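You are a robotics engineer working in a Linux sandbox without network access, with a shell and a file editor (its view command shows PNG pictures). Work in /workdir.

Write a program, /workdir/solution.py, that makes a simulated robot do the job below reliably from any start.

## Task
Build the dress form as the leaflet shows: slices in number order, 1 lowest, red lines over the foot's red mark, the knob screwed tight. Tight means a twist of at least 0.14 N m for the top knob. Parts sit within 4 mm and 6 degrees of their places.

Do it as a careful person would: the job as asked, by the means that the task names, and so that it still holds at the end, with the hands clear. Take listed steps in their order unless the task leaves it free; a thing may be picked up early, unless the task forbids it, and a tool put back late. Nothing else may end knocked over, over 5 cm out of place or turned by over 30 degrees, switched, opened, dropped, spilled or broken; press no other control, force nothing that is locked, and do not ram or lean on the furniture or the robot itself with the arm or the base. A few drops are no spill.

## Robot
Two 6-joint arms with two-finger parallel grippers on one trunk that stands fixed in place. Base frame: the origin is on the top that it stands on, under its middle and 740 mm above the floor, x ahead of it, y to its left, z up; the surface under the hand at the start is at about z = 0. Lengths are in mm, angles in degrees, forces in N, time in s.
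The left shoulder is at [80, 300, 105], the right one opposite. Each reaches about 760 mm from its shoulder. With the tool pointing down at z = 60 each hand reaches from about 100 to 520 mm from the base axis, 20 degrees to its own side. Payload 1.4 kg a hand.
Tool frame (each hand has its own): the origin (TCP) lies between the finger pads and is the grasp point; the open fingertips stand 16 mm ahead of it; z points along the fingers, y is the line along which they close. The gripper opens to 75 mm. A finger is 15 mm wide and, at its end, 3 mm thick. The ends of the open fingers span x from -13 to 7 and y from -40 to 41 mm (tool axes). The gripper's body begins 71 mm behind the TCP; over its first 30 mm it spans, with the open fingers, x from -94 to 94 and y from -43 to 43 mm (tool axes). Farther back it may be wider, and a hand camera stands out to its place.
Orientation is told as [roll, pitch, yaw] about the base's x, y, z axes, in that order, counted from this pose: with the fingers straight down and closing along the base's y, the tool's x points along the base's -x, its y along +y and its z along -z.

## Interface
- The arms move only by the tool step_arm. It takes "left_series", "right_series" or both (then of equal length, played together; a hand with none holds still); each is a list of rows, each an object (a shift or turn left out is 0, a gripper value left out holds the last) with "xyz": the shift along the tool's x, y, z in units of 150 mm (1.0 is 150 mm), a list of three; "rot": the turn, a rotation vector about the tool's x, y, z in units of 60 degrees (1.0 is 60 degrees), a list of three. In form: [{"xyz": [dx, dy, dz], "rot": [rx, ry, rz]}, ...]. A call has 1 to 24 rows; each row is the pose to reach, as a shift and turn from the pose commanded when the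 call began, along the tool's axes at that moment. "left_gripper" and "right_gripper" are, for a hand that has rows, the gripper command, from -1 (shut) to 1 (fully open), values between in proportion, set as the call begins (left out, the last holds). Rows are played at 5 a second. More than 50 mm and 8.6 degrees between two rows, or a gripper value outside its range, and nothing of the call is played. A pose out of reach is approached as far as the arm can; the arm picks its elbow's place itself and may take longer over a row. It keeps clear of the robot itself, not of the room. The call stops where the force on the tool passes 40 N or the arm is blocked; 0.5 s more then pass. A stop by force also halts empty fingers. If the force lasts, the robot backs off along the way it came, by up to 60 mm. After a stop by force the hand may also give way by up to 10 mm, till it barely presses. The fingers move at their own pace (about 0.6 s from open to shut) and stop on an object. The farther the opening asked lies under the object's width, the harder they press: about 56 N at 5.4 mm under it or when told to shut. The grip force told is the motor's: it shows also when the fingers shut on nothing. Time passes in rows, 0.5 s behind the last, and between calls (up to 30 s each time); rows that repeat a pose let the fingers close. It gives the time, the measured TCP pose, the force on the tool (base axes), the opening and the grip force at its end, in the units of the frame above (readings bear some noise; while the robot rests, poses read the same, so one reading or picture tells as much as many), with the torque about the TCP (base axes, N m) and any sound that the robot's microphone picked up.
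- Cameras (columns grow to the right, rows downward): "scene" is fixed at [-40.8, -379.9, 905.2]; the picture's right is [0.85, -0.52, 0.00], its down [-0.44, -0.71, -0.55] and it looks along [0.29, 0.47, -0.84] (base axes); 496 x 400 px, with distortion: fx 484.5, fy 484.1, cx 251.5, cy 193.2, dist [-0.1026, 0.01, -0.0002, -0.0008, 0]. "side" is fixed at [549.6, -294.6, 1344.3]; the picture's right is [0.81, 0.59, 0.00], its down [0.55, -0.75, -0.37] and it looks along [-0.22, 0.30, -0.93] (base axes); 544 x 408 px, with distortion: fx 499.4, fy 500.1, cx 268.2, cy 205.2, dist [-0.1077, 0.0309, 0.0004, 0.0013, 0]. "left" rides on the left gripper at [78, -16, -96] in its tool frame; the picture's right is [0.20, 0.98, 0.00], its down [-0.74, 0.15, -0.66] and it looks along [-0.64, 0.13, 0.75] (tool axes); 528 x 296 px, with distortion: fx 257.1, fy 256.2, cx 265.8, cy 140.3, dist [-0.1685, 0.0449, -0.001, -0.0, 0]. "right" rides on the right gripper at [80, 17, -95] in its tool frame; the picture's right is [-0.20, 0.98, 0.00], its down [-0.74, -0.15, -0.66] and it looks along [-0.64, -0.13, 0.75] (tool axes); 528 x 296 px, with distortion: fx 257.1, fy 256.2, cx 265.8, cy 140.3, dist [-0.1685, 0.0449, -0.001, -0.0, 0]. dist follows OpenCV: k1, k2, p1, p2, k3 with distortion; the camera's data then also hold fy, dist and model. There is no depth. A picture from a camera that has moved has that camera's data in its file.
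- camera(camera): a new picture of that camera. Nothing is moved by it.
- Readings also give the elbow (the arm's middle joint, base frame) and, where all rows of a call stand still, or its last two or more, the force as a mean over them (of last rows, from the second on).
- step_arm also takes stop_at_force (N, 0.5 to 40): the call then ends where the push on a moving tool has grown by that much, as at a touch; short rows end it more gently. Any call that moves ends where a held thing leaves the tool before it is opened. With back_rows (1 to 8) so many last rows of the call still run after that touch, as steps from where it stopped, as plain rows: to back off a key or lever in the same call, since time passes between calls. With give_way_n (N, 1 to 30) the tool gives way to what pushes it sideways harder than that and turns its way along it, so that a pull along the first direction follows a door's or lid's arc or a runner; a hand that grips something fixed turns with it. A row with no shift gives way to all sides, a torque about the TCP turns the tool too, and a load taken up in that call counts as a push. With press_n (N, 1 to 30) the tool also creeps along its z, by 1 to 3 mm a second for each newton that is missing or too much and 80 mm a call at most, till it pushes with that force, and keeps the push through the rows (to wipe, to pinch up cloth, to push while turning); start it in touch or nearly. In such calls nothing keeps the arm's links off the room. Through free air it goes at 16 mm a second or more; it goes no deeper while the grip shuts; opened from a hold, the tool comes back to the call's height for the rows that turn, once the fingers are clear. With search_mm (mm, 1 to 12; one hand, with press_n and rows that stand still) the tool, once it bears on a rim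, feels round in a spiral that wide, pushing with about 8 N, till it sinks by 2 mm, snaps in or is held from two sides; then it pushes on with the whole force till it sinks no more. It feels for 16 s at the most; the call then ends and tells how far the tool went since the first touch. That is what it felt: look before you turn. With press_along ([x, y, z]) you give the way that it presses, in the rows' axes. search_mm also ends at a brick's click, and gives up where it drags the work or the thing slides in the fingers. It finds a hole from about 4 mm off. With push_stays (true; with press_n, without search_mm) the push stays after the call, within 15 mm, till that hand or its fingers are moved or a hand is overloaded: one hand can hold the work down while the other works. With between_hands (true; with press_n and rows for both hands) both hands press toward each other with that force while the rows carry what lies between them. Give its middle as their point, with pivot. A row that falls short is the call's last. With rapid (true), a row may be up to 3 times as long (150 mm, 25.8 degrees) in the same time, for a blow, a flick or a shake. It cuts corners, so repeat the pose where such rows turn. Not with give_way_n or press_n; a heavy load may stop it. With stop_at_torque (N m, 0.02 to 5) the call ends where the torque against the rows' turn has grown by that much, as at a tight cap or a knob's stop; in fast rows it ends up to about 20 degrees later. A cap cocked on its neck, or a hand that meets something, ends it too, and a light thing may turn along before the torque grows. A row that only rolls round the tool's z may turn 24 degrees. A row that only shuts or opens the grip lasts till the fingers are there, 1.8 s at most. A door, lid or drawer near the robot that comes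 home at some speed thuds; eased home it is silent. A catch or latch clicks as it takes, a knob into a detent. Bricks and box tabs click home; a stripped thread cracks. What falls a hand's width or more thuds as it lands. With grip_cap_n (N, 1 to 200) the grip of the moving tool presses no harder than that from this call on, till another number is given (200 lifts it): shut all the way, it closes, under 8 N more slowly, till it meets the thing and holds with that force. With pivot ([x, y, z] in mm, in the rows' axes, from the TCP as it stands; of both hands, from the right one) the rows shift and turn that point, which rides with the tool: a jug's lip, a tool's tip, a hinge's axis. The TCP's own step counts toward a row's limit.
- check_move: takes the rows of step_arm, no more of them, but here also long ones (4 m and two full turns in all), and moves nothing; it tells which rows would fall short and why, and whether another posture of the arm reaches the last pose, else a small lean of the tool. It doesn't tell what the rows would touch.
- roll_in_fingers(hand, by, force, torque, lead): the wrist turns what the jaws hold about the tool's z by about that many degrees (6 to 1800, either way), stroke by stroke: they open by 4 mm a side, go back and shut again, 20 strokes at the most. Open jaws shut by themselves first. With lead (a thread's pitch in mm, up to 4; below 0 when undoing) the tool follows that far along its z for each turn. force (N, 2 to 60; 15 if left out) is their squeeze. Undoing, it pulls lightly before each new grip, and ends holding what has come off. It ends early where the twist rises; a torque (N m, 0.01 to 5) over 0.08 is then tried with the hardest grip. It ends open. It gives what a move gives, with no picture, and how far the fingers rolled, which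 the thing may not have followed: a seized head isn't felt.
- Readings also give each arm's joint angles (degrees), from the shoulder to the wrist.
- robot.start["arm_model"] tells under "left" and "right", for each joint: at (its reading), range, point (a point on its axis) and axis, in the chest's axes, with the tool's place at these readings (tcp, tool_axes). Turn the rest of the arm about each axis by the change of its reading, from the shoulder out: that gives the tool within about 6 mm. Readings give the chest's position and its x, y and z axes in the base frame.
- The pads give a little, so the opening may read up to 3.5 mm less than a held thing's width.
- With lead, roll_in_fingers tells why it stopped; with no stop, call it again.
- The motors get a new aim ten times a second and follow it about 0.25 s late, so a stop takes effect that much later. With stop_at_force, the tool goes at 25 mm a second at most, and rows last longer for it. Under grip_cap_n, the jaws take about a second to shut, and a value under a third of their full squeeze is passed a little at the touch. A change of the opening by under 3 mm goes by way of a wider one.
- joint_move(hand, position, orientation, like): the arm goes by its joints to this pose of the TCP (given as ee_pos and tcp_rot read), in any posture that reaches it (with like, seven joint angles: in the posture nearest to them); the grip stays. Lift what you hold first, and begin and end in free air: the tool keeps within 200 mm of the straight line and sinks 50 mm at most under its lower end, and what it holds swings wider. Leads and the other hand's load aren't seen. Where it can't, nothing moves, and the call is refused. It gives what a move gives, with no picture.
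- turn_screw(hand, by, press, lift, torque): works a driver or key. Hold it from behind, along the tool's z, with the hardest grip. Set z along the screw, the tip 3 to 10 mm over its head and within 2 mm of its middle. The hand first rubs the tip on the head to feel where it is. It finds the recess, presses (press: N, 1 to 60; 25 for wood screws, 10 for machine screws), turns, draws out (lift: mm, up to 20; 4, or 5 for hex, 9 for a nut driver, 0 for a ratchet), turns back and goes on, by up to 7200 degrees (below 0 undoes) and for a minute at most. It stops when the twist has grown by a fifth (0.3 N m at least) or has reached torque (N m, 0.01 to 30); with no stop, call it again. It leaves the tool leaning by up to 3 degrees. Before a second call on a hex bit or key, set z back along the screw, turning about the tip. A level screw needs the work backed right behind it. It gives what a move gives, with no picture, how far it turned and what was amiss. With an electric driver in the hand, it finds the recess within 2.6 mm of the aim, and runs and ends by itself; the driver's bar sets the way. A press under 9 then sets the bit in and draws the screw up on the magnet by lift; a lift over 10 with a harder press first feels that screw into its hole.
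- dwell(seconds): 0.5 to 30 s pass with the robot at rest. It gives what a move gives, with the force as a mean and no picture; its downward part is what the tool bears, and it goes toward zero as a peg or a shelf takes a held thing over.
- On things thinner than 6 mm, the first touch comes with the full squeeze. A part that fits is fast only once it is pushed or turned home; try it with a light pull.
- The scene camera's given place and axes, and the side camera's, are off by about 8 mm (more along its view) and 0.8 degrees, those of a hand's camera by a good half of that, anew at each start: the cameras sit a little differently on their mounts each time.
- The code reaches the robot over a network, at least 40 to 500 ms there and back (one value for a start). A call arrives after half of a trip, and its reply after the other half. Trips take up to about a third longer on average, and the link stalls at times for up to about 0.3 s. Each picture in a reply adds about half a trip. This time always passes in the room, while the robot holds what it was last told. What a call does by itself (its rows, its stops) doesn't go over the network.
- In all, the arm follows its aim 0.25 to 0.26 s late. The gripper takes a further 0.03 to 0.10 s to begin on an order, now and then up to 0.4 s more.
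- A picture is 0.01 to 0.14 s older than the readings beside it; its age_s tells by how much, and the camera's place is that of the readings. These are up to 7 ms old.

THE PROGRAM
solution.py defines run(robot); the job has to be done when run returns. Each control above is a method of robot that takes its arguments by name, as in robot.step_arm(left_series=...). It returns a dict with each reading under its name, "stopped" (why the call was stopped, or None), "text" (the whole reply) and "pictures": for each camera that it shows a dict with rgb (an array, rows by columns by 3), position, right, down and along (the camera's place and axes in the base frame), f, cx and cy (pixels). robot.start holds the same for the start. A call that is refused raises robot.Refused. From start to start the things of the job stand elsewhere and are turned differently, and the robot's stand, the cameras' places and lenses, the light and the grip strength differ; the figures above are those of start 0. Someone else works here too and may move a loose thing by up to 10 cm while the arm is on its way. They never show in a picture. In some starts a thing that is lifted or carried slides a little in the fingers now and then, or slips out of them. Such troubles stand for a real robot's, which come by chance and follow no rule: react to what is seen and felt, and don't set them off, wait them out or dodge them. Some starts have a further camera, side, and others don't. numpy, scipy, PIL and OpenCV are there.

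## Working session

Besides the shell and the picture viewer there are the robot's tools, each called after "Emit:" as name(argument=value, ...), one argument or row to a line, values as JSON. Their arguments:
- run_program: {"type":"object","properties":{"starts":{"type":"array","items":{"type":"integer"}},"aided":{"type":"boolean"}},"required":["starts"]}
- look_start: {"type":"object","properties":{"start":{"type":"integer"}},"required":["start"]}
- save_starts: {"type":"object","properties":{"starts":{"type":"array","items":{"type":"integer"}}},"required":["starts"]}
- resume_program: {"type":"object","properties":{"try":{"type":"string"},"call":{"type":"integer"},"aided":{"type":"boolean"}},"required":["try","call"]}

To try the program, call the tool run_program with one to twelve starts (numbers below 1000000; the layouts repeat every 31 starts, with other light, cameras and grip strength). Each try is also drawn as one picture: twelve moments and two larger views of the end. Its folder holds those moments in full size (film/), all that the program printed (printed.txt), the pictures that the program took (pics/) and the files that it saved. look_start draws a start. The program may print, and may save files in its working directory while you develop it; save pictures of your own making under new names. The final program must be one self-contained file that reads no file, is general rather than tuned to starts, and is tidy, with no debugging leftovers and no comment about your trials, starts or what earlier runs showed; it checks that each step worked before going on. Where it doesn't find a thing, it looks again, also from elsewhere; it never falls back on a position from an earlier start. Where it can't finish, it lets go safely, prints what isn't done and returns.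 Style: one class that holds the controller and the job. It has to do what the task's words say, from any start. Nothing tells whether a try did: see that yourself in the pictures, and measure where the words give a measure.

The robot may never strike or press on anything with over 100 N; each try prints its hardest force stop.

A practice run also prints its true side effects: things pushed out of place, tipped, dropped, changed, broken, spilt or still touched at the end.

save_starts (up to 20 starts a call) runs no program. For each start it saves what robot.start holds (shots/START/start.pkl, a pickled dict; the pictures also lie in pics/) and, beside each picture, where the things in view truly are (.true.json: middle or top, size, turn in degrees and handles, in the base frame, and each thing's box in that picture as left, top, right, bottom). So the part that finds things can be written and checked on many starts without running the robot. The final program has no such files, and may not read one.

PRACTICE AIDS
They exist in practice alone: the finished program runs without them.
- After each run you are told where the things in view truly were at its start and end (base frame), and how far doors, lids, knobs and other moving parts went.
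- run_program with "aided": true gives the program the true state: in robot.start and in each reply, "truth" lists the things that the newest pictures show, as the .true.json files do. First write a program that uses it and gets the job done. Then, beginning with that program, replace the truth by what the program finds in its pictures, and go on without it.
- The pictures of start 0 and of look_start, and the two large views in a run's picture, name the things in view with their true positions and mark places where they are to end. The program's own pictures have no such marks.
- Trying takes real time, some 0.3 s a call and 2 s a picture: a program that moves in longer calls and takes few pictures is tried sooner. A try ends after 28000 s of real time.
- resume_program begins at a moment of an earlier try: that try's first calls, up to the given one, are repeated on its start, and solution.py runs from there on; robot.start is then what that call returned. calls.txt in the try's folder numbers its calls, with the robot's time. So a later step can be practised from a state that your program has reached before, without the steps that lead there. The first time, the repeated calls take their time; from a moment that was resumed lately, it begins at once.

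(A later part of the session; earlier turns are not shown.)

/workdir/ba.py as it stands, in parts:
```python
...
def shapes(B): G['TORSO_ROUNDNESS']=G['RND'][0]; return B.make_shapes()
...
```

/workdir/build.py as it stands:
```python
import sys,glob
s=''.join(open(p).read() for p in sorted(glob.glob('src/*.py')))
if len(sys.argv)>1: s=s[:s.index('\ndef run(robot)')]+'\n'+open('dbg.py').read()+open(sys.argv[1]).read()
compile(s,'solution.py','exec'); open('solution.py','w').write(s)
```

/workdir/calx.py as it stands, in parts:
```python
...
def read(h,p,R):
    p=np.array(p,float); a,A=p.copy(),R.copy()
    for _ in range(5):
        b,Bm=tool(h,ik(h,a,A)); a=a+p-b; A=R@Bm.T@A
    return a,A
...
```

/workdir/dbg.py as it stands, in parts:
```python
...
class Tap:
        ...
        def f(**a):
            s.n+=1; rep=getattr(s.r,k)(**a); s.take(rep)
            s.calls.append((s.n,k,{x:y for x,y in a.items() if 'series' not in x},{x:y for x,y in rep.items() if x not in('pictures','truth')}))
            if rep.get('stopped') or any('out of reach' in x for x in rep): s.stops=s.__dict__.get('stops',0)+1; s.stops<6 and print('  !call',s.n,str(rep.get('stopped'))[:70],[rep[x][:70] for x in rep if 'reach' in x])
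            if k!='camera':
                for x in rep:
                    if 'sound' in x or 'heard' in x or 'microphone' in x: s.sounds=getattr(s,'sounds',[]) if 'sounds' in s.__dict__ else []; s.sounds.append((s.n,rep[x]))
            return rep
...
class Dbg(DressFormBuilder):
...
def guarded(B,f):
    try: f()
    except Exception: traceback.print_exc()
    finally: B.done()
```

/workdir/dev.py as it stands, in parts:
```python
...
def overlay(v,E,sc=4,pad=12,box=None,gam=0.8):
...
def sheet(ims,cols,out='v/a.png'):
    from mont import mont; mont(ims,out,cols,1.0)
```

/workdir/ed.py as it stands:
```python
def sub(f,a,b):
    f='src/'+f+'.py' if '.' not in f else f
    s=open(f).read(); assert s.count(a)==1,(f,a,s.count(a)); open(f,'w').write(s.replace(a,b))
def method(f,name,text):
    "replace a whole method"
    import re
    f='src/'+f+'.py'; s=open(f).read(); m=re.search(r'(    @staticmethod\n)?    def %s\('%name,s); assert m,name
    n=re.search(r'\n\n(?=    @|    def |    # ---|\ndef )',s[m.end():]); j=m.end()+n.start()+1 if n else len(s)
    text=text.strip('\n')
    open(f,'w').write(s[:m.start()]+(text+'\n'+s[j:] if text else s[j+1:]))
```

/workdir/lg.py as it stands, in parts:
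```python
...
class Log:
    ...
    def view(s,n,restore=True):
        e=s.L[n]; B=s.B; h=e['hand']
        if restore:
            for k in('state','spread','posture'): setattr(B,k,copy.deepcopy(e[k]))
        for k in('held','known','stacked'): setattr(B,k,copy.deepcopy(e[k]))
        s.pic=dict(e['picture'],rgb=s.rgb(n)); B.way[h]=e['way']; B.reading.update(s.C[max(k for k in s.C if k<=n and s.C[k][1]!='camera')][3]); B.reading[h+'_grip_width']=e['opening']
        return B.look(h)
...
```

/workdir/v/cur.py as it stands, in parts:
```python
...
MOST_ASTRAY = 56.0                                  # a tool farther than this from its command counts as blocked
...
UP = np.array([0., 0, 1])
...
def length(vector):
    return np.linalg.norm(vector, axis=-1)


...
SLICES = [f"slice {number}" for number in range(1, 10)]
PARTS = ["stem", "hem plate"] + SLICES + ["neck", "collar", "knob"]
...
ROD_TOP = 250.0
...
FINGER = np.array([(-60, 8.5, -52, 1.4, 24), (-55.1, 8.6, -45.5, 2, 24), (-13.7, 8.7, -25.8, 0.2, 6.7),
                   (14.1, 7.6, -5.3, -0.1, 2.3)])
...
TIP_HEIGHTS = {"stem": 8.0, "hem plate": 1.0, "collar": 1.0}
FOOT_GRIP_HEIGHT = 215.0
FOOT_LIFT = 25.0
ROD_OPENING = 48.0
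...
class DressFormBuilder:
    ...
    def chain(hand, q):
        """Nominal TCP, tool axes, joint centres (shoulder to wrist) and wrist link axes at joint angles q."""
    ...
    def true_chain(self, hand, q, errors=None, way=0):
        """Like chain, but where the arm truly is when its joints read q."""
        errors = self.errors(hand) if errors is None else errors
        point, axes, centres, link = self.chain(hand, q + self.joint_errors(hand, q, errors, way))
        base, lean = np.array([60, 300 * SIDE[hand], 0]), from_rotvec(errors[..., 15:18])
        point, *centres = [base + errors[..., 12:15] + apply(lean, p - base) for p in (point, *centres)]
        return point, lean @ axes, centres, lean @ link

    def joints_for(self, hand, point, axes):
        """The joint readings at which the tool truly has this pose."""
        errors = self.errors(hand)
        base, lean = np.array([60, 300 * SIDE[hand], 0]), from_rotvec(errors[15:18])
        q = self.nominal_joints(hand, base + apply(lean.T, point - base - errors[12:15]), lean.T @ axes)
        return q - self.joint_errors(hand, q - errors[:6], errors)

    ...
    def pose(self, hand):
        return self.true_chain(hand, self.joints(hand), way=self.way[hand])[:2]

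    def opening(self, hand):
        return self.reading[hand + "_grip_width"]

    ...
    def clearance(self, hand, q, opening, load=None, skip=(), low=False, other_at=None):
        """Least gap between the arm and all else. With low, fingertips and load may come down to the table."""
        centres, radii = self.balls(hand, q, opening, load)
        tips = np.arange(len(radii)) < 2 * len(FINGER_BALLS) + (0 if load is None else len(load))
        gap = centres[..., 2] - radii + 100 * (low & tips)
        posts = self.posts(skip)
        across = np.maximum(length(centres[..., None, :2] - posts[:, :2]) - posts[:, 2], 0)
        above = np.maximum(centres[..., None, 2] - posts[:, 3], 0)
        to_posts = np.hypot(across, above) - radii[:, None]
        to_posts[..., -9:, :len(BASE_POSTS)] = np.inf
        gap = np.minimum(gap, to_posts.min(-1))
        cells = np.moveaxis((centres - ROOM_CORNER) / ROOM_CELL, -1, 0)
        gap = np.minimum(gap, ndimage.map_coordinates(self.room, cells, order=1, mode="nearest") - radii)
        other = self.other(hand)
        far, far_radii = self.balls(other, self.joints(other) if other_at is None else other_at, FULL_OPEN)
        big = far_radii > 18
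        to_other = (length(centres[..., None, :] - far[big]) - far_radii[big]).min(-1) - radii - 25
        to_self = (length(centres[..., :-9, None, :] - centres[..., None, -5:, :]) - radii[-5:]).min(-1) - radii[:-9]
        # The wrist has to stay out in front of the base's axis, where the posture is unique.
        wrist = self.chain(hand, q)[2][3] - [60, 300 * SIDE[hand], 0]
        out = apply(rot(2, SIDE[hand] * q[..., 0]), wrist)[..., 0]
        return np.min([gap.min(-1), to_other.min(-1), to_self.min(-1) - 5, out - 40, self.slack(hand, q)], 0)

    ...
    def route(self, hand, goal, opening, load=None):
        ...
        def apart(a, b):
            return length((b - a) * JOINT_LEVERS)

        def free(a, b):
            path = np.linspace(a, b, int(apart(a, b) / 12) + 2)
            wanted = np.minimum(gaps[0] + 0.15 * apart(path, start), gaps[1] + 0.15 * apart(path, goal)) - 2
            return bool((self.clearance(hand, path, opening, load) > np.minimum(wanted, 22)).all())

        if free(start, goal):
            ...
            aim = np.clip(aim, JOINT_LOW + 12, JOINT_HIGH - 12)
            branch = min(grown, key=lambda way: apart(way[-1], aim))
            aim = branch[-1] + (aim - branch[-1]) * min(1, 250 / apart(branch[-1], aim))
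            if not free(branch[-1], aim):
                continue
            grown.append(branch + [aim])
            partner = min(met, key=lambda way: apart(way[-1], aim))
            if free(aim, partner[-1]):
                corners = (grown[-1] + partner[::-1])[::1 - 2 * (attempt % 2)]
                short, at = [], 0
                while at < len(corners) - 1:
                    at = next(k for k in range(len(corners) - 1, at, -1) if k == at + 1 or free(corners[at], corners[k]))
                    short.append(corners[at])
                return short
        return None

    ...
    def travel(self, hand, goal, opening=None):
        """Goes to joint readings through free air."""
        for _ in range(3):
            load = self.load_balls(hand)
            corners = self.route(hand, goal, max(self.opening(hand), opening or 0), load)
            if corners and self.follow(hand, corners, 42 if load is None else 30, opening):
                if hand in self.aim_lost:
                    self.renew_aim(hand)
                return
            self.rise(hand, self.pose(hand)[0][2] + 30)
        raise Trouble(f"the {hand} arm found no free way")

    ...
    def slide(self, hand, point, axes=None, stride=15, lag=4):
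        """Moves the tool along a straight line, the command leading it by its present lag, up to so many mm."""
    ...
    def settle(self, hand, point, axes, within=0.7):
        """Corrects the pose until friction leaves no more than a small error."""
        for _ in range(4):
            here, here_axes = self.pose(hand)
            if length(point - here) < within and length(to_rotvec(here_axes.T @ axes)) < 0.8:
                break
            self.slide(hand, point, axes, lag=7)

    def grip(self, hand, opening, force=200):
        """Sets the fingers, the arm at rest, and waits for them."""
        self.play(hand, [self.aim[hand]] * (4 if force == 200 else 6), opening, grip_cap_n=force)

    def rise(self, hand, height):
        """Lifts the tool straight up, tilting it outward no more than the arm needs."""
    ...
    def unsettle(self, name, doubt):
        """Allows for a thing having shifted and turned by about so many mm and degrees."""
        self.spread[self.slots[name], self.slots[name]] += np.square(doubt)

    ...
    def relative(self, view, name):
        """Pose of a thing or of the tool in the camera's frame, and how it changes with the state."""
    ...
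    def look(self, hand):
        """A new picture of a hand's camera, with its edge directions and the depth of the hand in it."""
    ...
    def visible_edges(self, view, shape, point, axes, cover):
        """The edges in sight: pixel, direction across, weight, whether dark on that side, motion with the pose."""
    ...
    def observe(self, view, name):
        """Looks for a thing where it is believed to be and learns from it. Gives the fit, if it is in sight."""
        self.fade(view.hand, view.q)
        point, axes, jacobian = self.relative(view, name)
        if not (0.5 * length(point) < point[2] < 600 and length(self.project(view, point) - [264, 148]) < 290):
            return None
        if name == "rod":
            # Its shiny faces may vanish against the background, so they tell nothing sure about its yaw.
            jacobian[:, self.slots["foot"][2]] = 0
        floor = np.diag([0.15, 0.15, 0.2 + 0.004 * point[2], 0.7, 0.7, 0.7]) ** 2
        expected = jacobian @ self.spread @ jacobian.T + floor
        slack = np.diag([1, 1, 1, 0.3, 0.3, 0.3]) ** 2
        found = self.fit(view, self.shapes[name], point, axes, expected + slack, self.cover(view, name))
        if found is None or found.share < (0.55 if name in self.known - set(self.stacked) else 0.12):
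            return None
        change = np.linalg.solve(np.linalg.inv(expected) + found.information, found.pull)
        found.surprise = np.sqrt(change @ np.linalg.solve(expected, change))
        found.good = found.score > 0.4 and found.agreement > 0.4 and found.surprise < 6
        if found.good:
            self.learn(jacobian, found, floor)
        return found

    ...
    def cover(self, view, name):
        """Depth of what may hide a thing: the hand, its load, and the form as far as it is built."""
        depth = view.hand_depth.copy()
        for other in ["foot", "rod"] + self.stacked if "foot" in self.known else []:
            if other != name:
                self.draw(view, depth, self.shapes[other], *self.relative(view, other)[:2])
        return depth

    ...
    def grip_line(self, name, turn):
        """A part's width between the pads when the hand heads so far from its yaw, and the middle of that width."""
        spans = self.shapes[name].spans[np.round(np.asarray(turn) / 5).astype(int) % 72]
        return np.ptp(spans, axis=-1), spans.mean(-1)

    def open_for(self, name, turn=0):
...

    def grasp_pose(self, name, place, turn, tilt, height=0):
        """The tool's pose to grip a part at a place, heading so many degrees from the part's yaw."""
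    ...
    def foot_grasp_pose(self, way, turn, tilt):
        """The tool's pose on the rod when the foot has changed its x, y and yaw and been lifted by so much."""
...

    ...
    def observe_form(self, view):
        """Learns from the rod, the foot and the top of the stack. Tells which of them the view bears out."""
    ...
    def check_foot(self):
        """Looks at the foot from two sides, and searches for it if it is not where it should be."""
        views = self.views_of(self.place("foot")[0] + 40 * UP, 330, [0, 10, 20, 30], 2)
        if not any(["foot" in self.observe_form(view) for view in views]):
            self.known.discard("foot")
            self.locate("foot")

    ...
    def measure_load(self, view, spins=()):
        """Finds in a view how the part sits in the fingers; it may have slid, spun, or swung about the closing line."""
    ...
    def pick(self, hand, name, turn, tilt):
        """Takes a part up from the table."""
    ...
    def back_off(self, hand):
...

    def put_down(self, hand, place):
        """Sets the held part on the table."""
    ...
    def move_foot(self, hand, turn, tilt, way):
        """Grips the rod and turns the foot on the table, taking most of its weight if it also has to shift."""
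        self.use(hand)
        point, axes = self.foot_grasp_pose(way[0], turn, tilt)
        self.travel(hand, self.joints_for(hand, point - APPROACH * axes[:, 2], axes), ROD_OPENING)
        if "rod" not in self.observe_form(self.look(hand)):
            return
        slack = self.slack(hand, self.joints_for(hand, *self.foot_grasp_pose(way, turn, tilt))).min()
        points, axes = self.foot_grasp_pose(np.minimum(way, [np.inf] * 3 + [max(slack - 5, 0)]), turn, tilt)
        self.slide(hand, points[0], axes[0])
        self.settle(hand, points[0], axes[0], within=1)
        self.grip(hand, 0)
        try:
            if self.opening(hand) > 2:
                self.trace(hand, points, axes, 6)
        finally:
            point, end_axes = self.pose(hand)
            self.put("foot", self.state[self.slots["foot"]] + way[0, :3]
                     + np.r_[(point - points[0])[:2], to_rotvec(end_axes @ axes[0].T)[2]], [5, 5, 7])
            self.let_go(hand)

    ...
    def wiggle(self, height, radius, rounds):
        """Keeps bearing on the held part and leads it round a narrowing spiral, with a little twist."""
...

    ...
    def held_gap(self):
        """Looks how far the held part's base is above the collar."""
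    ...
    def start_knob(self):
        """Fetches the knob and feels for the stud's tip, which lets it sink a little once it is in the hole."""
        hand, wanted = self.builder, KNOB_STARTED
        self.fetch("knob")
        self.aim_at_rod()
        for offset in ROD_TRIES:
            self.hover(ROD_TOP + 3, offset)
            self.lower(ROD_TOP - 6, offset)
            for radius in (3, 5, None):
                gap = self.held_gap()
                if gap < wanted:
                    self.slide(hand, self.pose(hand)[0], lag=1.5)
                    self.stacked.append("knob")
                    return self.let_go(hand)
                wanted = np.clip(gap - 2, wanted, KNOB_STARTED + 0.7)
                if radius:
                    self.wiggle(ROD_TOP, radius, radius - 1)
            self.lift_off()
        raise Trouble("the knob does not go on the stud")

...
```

```bash
cd /workdir; sed -n 291,341p runs/022_start36/detail.txt | cut -c1-110 | grep -v settle | sed -n 8,40p
```

```text
486    see slice 7 None
486    see slice 8 None
486    see rod None
488    load sc 0.55 ag 0.63 moved [0.  0.1 0. ] [-0.1  0.   0.3] tilt 0.2 true 1 w 38.6
488    see foot None
488    see slice 7 None
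488    see slice 8 None
488    see rod None
490    load sc 0.55 ag 0.63 moved [0. 0. 0.] [-0.1  0.   0.1] tilt 0.4 true 1 w 38.6
490    see foot None
490    see slice 7 None
490    see slice 8 None
490    see rod None
491 put left [388.  212.  315.6]
493    load sc 0.55 ag 0.63 moved [0. 0. 0.] [-0.2 -0.2 -0.5] tilt 0.3 true 1 w 38.6
498    see slice 9 sc 0.64 ag 0.79 su 0.8 sh 0.98 [-0.2  0.6  0.8  0.1 -0.4  0. ] 
500    see foot None
500    see slice 7 sc 0.74 ag 0.67 su 3.2 sh 0.50 [ 1.8 -0.6  0.9 -0.4 -0.1  0.2] 
500    see slice 8 None
500    see rod None
502    see foot None
502    see slice 7 sc 0.67 ag 0.62 su 1.5 sh 0.44 [ 0.3 -0.4  0.5 -0.4 -0.   0.3] 
502    see slice 8 None
502    see rod None
510 find foot True [236.5 204.8 333. ] 0.6054463390489212
510 pick left slice 9 0 38.0 [388.9 211.3 315.1]
513    see slice 9 sc 0.66 ag 0.79 su 0.7 sh 0.99 [ 0.3  0.4  0.1 -0.1 -0.1 -0.1] 
515    see slice 9 sc 0.62 ag 0.69 su 1.1 sh 0.99 [-1.1 -0.1 -0.3  0.2 -0.4  0. ] 
519    load sc 0.54 ag 0.62 moved [ 0.5  0.4 -0.2] [-1.   0.8 -0.6] tilt 1.2 true 1 w 40.0
521    load sc 0.55 ag 0.65 moved [ 0.1 -0.1 -0. ] [0.2 0.1 0.1] tilt 0.2 true 1 w 39.7
521    see foot None
521    see slice 7 None
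521    see slice 8 None
```

```bash
cd /workdir; sed -n 291,341p runs/022_start36/detail.txt | cut -c1-110 | grep -v settle | sed -n 41,52p; grep -n "lower" runs/022_start36/detail.txt | tail -8 | cut -c1-70; python3 - <<'E'
from lg import *
L=Log('022_start36'); ims=[]
for n in (486,500,521):
    v=L.view(n); B=L.B; im=(255*(v.picture['rgb'][...,::-1]/255.)**.7).astype(np.uint8).copy()
    for name in ['rod','slice 8','slice 7']:
        p,a,_=B.relative(v,name); e=B.visible_edges(v,B.shapes[name],p,a,B.cover(v,name)); print(n,name,'%.2f %.0f'%(e.share,e.weight.sum()))
        for q in e.pixels: cv2.circle(im,tuple(np.round(q).astype(int)),0,(0,255,0),-1)
    ims.append(im)
L2=Log('022_start35'); v=L2.view(577); B=L2.B; f=B.measure_load(v); g=B.observe(v,'collar'); ims.append(overlay(v,[f.edges,g.edges],sc=296))
sheet(ims,2)
E
```

```text
521    see rod sc 0.52 ag 0.46 su 1.7 sh 0.13 [ 1.7  0.7 -0.4  0.   0.1  0. ] 
525    lower 238 (0, 0, 0) True [-0.4 -0.1 -0.2]
526    lower 223 (0, 0, 0) True [-1.4  0.1 -0.6]
527    lower 198 (0, 0, 0) True [-1.2  0.2 -0.9]
530    see foot None
530    see slice 8 None
530    see slice 9 sc 0.62 ag 0.66 su 3.1 sh 0.64 [ 0.9 -1.4 -0.9  0.3 -0.   0.4] 
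530    see rod sc 0.54 ag 0.63 su 2.2 sh 0.20 [-0.4  0.9 -0.6 -0.   0.2 -0.1] 
337:527    lower 198 (0, 0, 0) True [-1.2  0.2 -0.9]
359:550    lower 238 (0, 0, 0) True [-0.3  0.5 -0.9]
360:551    lower 223 (0, 0, 0) True [ 0.3 -0.2  0.8]
361:552    lower 216 (0, 0, 0) True [ 0.2  0.  -0. ]
391:615    lower 238 (0, 0, 0) True [-0.1 -0.2  2.5]
392:616    lower 232 (0, 0, 0) True [1.7 0.1 0.7]
393:617    lower 234 (0, 0, 0) True [ 1.6  0.3 -0.7]
415:640    lower 244 (0, 0, 0) True [3.6 0.4 3.8]
486 rod 0.12 32
486 slice 8 0.09 24
486 slice 7 0.00 0
500 rod 0.00 0
500 slice 8 0.00 0
500 slice 7 0.49 37
521 rod 0.13 34
521 slice 8 0.12 30
521 slice 7 0.00 0
```

View /workdir/v/a.png

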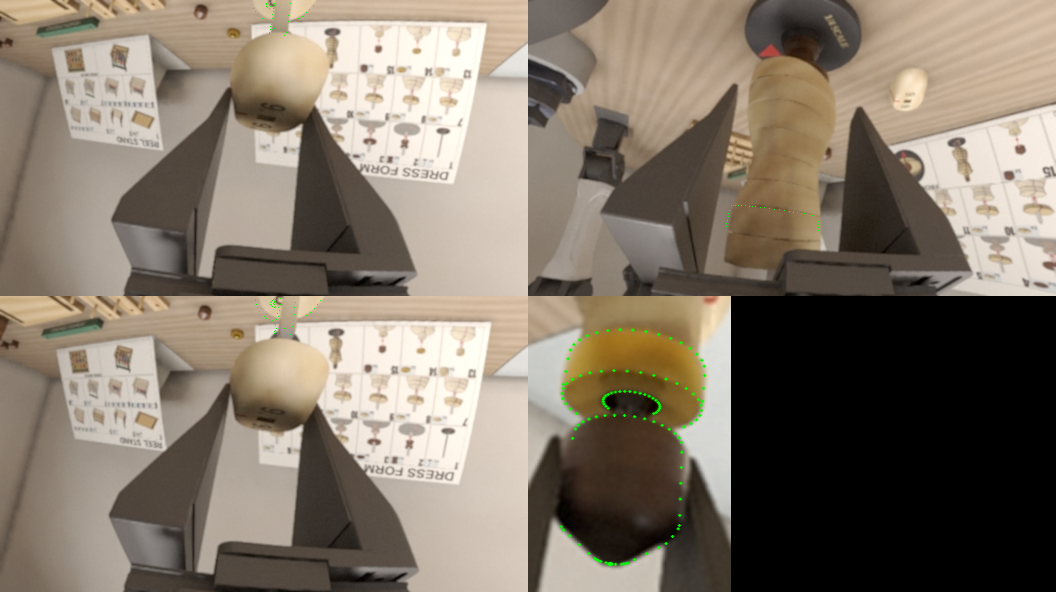

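```bash
cd /workdir; cat > t23.py <<'E'
from lg import *
import re,collections
S=collections.defaultdict(list)
for run in sorted(glob.glob(sys.argv[1])):
    L=Log(run); B=L.B; ns=sorted(L.L); D=open(run+'/detail.txt').read().split('\n')
    for l in [l.split() for l in D if re.match(r'\d+ pick',l)]:
        n=int(l[0]); h=l[2]; k=5 if l[3] in('slice','hem') else 4; name=' '.join(l[3:k]); turn=int(l[k]); tilt=float(l[k+1])
        g=next((m for m in range(n+1,n+16) if m in L.C and L.C[m][3].get('by')=='grip'),None)
        if g is None or 'q' not in L.C[g-1][3]: continue
        B.state=L.L[min(m for m in ns if m>g)]['state']; p0,a0=B.true_chain(h,L.C[g-1][3]['q'])[:2]; p1=B.true_chain(h,L.C[g][3]['q'])[0]
        lost=any('left the tool' in (L.C[m][3].get('stopped') or '') for m in range(g,g+5) if m in L.C)
        w=L.C[g][3][h+'_grip_width']; w2=L.C[g+1][3].get(h+'_grip_width',0); tip=p0[2]+min(FINGER[-1,0]*a0[2,2]+FINGER[-1,1:3]*a0[2,0])
        S[name].append((p1[2]-p0[2],w-B.grip_line(name,turn)[0],w2-w,tip,tilt,lost,turn%180 if name in SLICES else 0))
for name in PARTS:
    a=np.array(S[name]); ok=a[a[:,5]==0]; print(name,len(a),'dz %.1f max %.1f'%(ok[:,0].mean(),ok[:,0].max()),'w %.1f..%.1f'%(ok[:,1].min(),ok[:,1].max()),'dw min %.1f'%ok[:,2].min(),'tip %.1f±%.1f'%(ok[:,3].mean(),ok[:,3].std()),'| lost',a[a[:,5]==1][:,[0,1,3,4,6]].round(1).tolist())
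a=np.array(S['slice 9']); print(a[np.argsort(a[:,4])][:,[4,0,1,2,3]].round(1).tolist())
E
python3 t23.py 'runs/02[02]*'; grep -h " load " runs/022*/detail.txt | python3 -c "
import sys,re
import numpy as np
M=np.array([[float(x) for x in ' '.join(re.findall(r'\[(.*?)\]',l)).split()] for l in sys.stdin]); print(len(M),(np.linalg.norm(M[:,:3],axis=1)>4).sum(),(np.linalg.norm(M[:,3:],axis=1)>5).sum())"
```

```text
stem 15 dz -0.0 max 1.5 w -2.6..-1.2 dw min 0.0 tip 8.0±1.2 | lost []
hem plate 16 dz -0.0 max 0.3 w -3.0..-0.4 dw min -0.1 tip 1.7±0.5 | lost []
slice 1 17 dz -0.0 max 0.8 w -1.7..-1.3 dw min 0.0 tip 2.0±0.5 | lost [[-0.1, -1.3, 1.9, 10.0, 0.0]]
slice 2 21 dz 0.2 max 1.0 w -2.2..-1.8 dw min -0.3 tip 2.2±0.3 | lost []
slice 3 17 dz -0.0 max 0.6 w -10.6..-2.3 dw min -1.4 tip 2.2±0.4 | lost []
slice 4 22 dz -0.1 max 0.2 w -62.7..-1.6 dw min -0.3 tip 2.4±0.5 | lost []
slice 5 18 dz -0.0 max 1.1 w -7.5..-1.4 dw min 0.0 tip 2.2±0.5 | lost []
slice 6 19 dz 0.1 max 1.1 w -1.9..-1.0 dw min 0.0 tip 2.2±0.5 | lost []
slice 7 24 dz -0.1 max 0.5 w -9.7..-2.1 dw min -0.5 tip 2.2±0.5 | lost [[0.2, -2.3, 2.4, 32.0, 0.0], [-0.1, -2.1, 2.8, 35.0, 0.0], [-0.0, -2.3, 1.2, 20.0, 0.0], [0.0, -2.3, 2.7, 20.0, 0.0]]
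slice 8 20 dz 1.9 max 7.7 w -5.2..-2.0 dw min -1.5 tip 2.3±0.3 | lost []
slice 9 26 dz 0.9 max 4.5 w -26.1..-2.0 dw min -0.3 tip 2.4±0.4 | lost [[0.3, -2.8, 2.6, 38.0, 0.0], [2.4, -3.7, 2.8, -9.0, 0.0], [17.8, -42.6, 1.9, 35.0, 0.0], [17.6, -42.6, 2.0, 44.0, 0.0]]
neck 11 dz -0.1 max 0.3 w -2.3..-1.3 dw min 0.0 tip 2.0±0.4 | lost [[0.8, -1.5, 2.7, 38.0, 0.0]]
collar 13 dz -0.0 max 0.4 w -1.9..-0.6 dw min 0.0 tip 1.9±0.5 | lost [[0.0, -0.6, 2.2, 42.0, 0.0]]
knob 12 dz -0.0 max 0.3 w -1.4..-0.5 dw min 0.0 tip 2.3±0.5 | lost []
[[-18.0, 0.1, -2.4, 0.0, 2.3], [-9.0, 2.4, -3.7, -38.9, 2.8], [0.0, 0.7, -2.1, 0.0, 2.8], [0.0, 3.2, -24.9, 35.9, 3.4], [10.0, 0.4, -12.2, 0.0, 2.8], [10.0, 0.0, -2.0, 0.0, 2.7], [20.0, 0.3, -2.3, 0.0, 2.3], [20.0, 4.5, -8.5, -0.3, 2.9], [20.0, 1.8, -3.9, 0.0, 2.8], [20.0, 1.1, -2.6, -0.1, 1.7], [32.0, -0.0, -2.6, -0.2, 1.9], [35.0, 2.5, -26.1, 36.7, 2.9], [35.0, 1.8, -3.3, 0.0, 2.1], [35.0, 17.8, -42.6, 60.5, 1.9], [35.0, 0.1, -2.3, 0.0, 2.5], [35.0, 2.6, -3.3, 0.0, 2.3], [35.0, -0.5, -2.0, 0.0, 2.2], [35.0, -0.0, -2.6, 0.0, 2.5], [38.0, -0.2, -2.9, 0.0, 2.4], [38.0, 0.3, -2.8, 0.0, 2.6], [38.0, -0.2, -2.4, 0.0, 2.2], [38.0, 0.2, -2.3, 0.0, 2.4], [38.0, 0.4, -2.6, 0.0, 1.4], [38.0, 0.4, -3.2, 0.0, 2.1], [44.0, -0.3, -2.8, 0.0, 2.8], [44.0, 17.6, -42.6, 61.1, 2.0]]
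339 10 10
```

```bash
cd /workdir; python3 - <<'E'
from ed import *
sub('c_arm','out - 40, self.slack(hand, q)], 0)','out - 40, 8 * self.slack(hand, q)], 0)')
method('c_arm','slack','''
    def slack(self, hand, q, sag=0):
        """How much farther the tool, sagging so far, may be from its command before the arm counts as blocked."""
        return MOST_ASTRAY - length(self.true_chain(hand, q)[0] - np.multiply.outer(sag, UP) - self.chain(hand, q)[0])
''')
sub('g_job','''        slack = self.slack(hand, self.joints_for(hand, *self.foot_grasp_pose(way, turn, tilt))).min()
        points, axes = self.foot_grasp_pose(np.minimum(way, [np.inf] * 3 + [max(slack - 5, 0)]), turn, tilt)
''','''        while way[1, 3] > 5 and self.slack(hand, self.joints_for(hand, *self.foot_grasp_pose(way, turn, tilt)),
                                           way[:, 3]).min() < 3:
            way = way * [1, 1, 1, 0.85]
        points, axes = self.foot_grasp_pose(way, turn, tilt)
''')
sub('ab_parts','FOOT_LIFT = 25.0','FOOT_LIFT = 45.0')
sub('c_arm','''            self.rise(hand, self.pose(hand)[0][2] + 30)
''','''            if self.pose(hand)[0][2] < 300:
                self.rise(hand, self.pose(hand)[0][2] + 30)
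''')
sub('c_arm','''        def free(a, b):
            path = np.linspace(a, b, int(apart(a, b) / 12) + 2)
            wanted = np.minimum(gaps[0] + 0.15 * apart(path, start), gaps[1] + 0.15 * apart(path, goal)) - 2
            return bool((self.clearance(hand, path, opening, load) > np.minimum(wanted, 22)).all())
''','''        def free(a, b, ample=22):
            path = np.linspace(a, b, int(apart(a, b) / 12) + 2)
            wanted = np.minimum(gaps[0] + 0.15 * apart(path, start), gaps[1] + 0.15 * apart(path, goal)) - 2
            return bool((self.clearance(hand, path, opening, load) > np.minimum(wanted, ample)).all())

        def taut(corners):
            for _ in range(60):
                k = self.random.integers(len(corners) - 2) + 1
                before, corner, after = corners[k - 1:k + 2]
                if free(before, after) and len(corners) > 3:
                    del corners[k]
                    continue
                nearer = corner + self.random.random() * ((before + after) / 2 - corner) * self.random.integers(2, size=6)
                if free(before, nearer, 30) and free(nearer, after, 30):
                    corners[k] = nearer
            return corners[1:]
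''')
sub('c_arm','''                corners = (grown[-1] + partner[::-1])[::1 - 2 * (attempt % 2)]
                short, at = [], 0
                while at < len(corners) - 1:
                    at = next(k for k in range(len(corners) - 1, at, -1) if k == at + 1 or free(corners[at], corners[k]))
                    short.append(corners[at])
                return short
''','''                return taut((grown[-1] + partner[::-1])[::1 - 2 * (attempt % 2)])
''')
sub('d_see','''        if found is None or found.share < (0.55 if name in self.known - set(self.stacked) else 0.12):
''','''        on_table = name in self.known and name not in self.stacked
        if found is None or found.share < {"foot": 0.3, "rod": 0.06}.get(name, 0.55 if on_table else 0.12):
''')
sub('g_job','''        if not any(["foot" in self.observe_form(view) for view in views]):''','''        if not any([self.observe_form(view) - {"rod"} for view in views]):''')
sub('g_job','''            for radius in (3, 5, None):
                gap = self.held_gap()
''','''            for radius in (3, 5):
                self.wiggle(ROD_TOP, radius, radius - 1)
                gap = self.held_gap()
''')
sub('g_job','''                if radius:
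                    self.wiggle(ROD_TOP, radius, radius - 1)
''','')
E
cat > d3.py <<'E'
def run(robot):
    B=Dbg(robot,glob_snap); h='left'; B.builder=h; name='slice 9'; rng=np.random.default_rng(2); res={}
    def go():
        B.pick(h,name,0,20.); B.put_down(h,np.array([452.,375,108]))
        for it in range(8):
          for tip,cap in [(2,200),(2,20),(0,200),(0,20),(-3,200),(-3,20)]:
            t=B.robot.T[name]
            if t['tilt']>20: print('fell',t['tilt']); return
            TIP_HEIGHTS[name]=tip; tilt=35; turn=180 if it%2==0 or 1 else 0; off=rng.normal(0,1,2)
            def goal(back):
                p,a=B.grasp_pose(name,B.state[B.slots[name]]+np.r_[off,0],turn,tilt); return p-back*a[:,2],a
            B.travel(h,B.joints_for(h,*goal(40)),B.open_for(name)); v=B.look(h)
            B.unsettle(name,[6,6,6]); B.observe(v,name); B.observe(v,name)
            B.slide(h,*goal(0),stride=8); B.settle(h,*goal(0),within=1.0); z0=B.pose(h)[0][2]
            B.grip(h,0,cap); z1=B.pose(h)[0][2]; w=B.opening(h)
            B.grip(h,0,cap); res.setdefault((tip,cap),[]).append('%.1f/%.1f>%.1f/%.1f'%(z1-z0,w,B.pose(h)[0][2]-z0,B.opening(h)))
            B.grip(h,B.open_for(name)); B.back_off(h)
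    guarded(B,go)
    for k in res: print(k,*res[k])
glob_snap='/workdir/runs/022_start39/snap_set_foot_57.pkl'
E
ls runs/022_start39/snap_set*; python3 build.py d3.py
```

```text
runs/022_start39/snap_set_foot_57.pklTraceback (most recent call last):
  File "<stdin>", line 49, in <module>
  File "/workdir/ed.py", line 3, in sub
    s=open(f).read(); assert s.count(a)==1,(f,a,s.count(a)); open(f,'w').write(s.replace(a,b))
                             ^^^^^^^^^^^^^
AssertionError: ('src/d_see.py', '        if found is None or found.share < (0.55 if name in self.known - set(self.stacked) else 0.12):\n', 0)
```

```bash
cd /workdir; grep -n "found.share" src/*.py; python3 - <<'E'
from ed import *
sub('e_find','''        if found is None or found.share < (0.55 if name in self.known - set(self.stacked) else 0.12):
''','''        on_table = name in self.known and name not in self.stacked
        if found is None or found.share < {"foot": 0.3, "rod": 0.06}.get(name, 0.55 if on_table else 0.12):
''')
sub('g_job','''        if not any(["foot" in self.observe_form(view) for view in views]):''','''        if not any([self.observe_form(view) - {"rod"} for view in views]):''')
sub('g_job','''            for radius in (3, 5, None):
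                gap = self.held_gap()
''','''            for radius in (3, 5):
                self.wiggle(ROD_TOP, radius, radius - 1)
                gap = self.held_gap()
''')
sub('g_job','''                if radius:
                    self.wiggle(ROD_TOP, radius, radius - 1)
''','')
E
python3 build.py d3.py
```

```text
src/e_find.py:17:        if found is None or found.share < (0.55 if name in self.known - set(self.stacked) else 0.12):
```

Emit:
resume_program(
  try="022_start39",
  call=57,
  aided=true,
)

```text
start 39: the program ran to its end; ended at 107 s after 9 calls; force stops 0; side effects: none; picture: runs/023_start39/film.png
truly, at the start (base frame, mm): dress form foot middle [341.0, 245.0, 125.0], turned -87.0 degrees; turned stem middle [343.0, 395.0, 16.0], turned -172.0 degrees; hem plate middle [497.0, 541.0, 5.0], turned 147.0 degrees; number one slice middle [465.0, -6.0, 9.0], turned -156.0 degrees; number two slice middle [453.0, 447.0, 9.0], turned 23.0 degrees; number three slice middle [194.0, 363.0, 9.0], turned -9.0 degrees; number four slice middle [175.0, 462.0, 9.0], turned 175.0 degrees; number five slice middle [283.0, 149.0, 9.0], turned -5.0 degrees; number six slice middle [122.0, 3.0, 9.0], turned 57.0 degrees; number seven slice middle [294.0, 58.0, 9.0], turned 15.0 degrees; number eight slice middle [186.0, 193.0, 9.0], turned -53.0 degrees; number nine slice middle [477.0, 317.0, 9.0], turned 66.0 degrees; pale neck middle [224.0, -18.0, 9.0], turned -176.0 degrees; brass collar middle [401.0, 129.0, 5.0], turned 67.0 degrees; top knob middle [377.0, -7.0, 14.0], turned 48.0 degrees; peg rail middle [330.0, -262.0, 22.0], turned 0.0 degrees
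truly, at the end (base frame, mm): dress form foot middle [341.0, 245.0, 125.0], turned -87.0 degrees; turned stem middle [343.0, 395.0, 16.0], turned -172.0 degrees; hem plate middle [497.0, 541.0, 5.0], turned 147.0 degrees; number one slice middle [465.0, -6.0, 9.0], turned -156.0 degrees; number two slice middle [453.0, 447.0, 9.0], turned 23.0 degrees; number three slice middle [194.0, 363.0, 9.0], turned -9.0 degrees; number four slice middle [175.0, 462.0, 9.0], turned 175.0 degrees; number five slice middle [283.0, 149.0, 9.0], turned -5.0 degrees; number six slice middle [122.0, 3.0, 9.0], turned 57.0 degrees; number seven slice middle [294.0, 58.0, 9.0], turned 15.0 degrees; number eight slice middle [186.0, 193.0, 9.0], turned -53.0 degrees; number nine slice middle [482.0, 317.0, 9.0], turned 66.0 degrees; pale neck middle [224.0, -18.0, 9.0], turned -176.0 degrees; brass collar middle [401.0, 129.0, 5.0], turned 67.0 degrees; top knob middle [377.0, -7.0, 14.0], turned 48.0 degrees; leaflet middle [634.0, 231.0, 133.0], turned -90.0 degrees
  !call 64 stopped in row 4 (left hand): the held thing left the tool; the comman []
Traceback (most recent call last):
  File "solution.py", line 1851, in guarded
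    try: f()
         ~^^
  File "solution.py", line 1857, in go
    B.pick(h,name,0,20.); B.put_down(h,np.array([452.,375,108]))
    ~~~~~~^^^^^^^^^^^^^^
  File "solution.py", line 1825, in pick
    def pick(s,*a): s.say('pick',*a,s.state[s.slots[a[1]]]); s.picks=getattr(s,'picks',0)+1; return DressFormBuilder.pick(s,*a)
                                                                                                    ~~~~~~~~~~~~~~~~~~~~~^^^^^^
  File "solution.py", line 1480, in pick
    raise Trouble(f"the fingers missed the {name}")
<run_path>.Trouble: the fingers missed the slice 9
picks/blocks  calls 66 t 107.4 twists []
```

```bash
cd /workdir; ls; wc -l src/*
```

```text
ba.py
base.py
bexp.py
build.py
c1.py
c2.py
c3.py
c4.py
cal0.pkl
cal0.py
calx.py
cam.py
cov.py
d1.py
d2.py
d3.py
dbg.py
dev.py
ed.py
exp.py
fri.py
fri2.py
fri3.py
g1.py
g2.py
g3.py
g4.py
gat.py
k0.py
k1.py
k2.py
kin.py
lay.py
laydraw.py
lg.py
log.pkl
mock.py
mont.py
pics
runs
s1.py
shots
solution.py
src
start0
t1.py
t10.py
t11.py
t12.py
t13.py
t14.py
t15.py
t16.py
t17.py
t18.py
t19.py
t2.py
t20.py
t21.py
t22.py
t23.py
t3.py
t4.py
t5.py
t6.py
t7.py
t8.py
t9.py
v
  114 src/a_head.py
   66 src/ab_parts.py
  128 src/b_shapes.py
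  316 src/c_arm.py
  237 src/d_see.py
  266 src/e_find.py
  189 src/f_plan.py
  466 src/g_job.py
 1782 total
```

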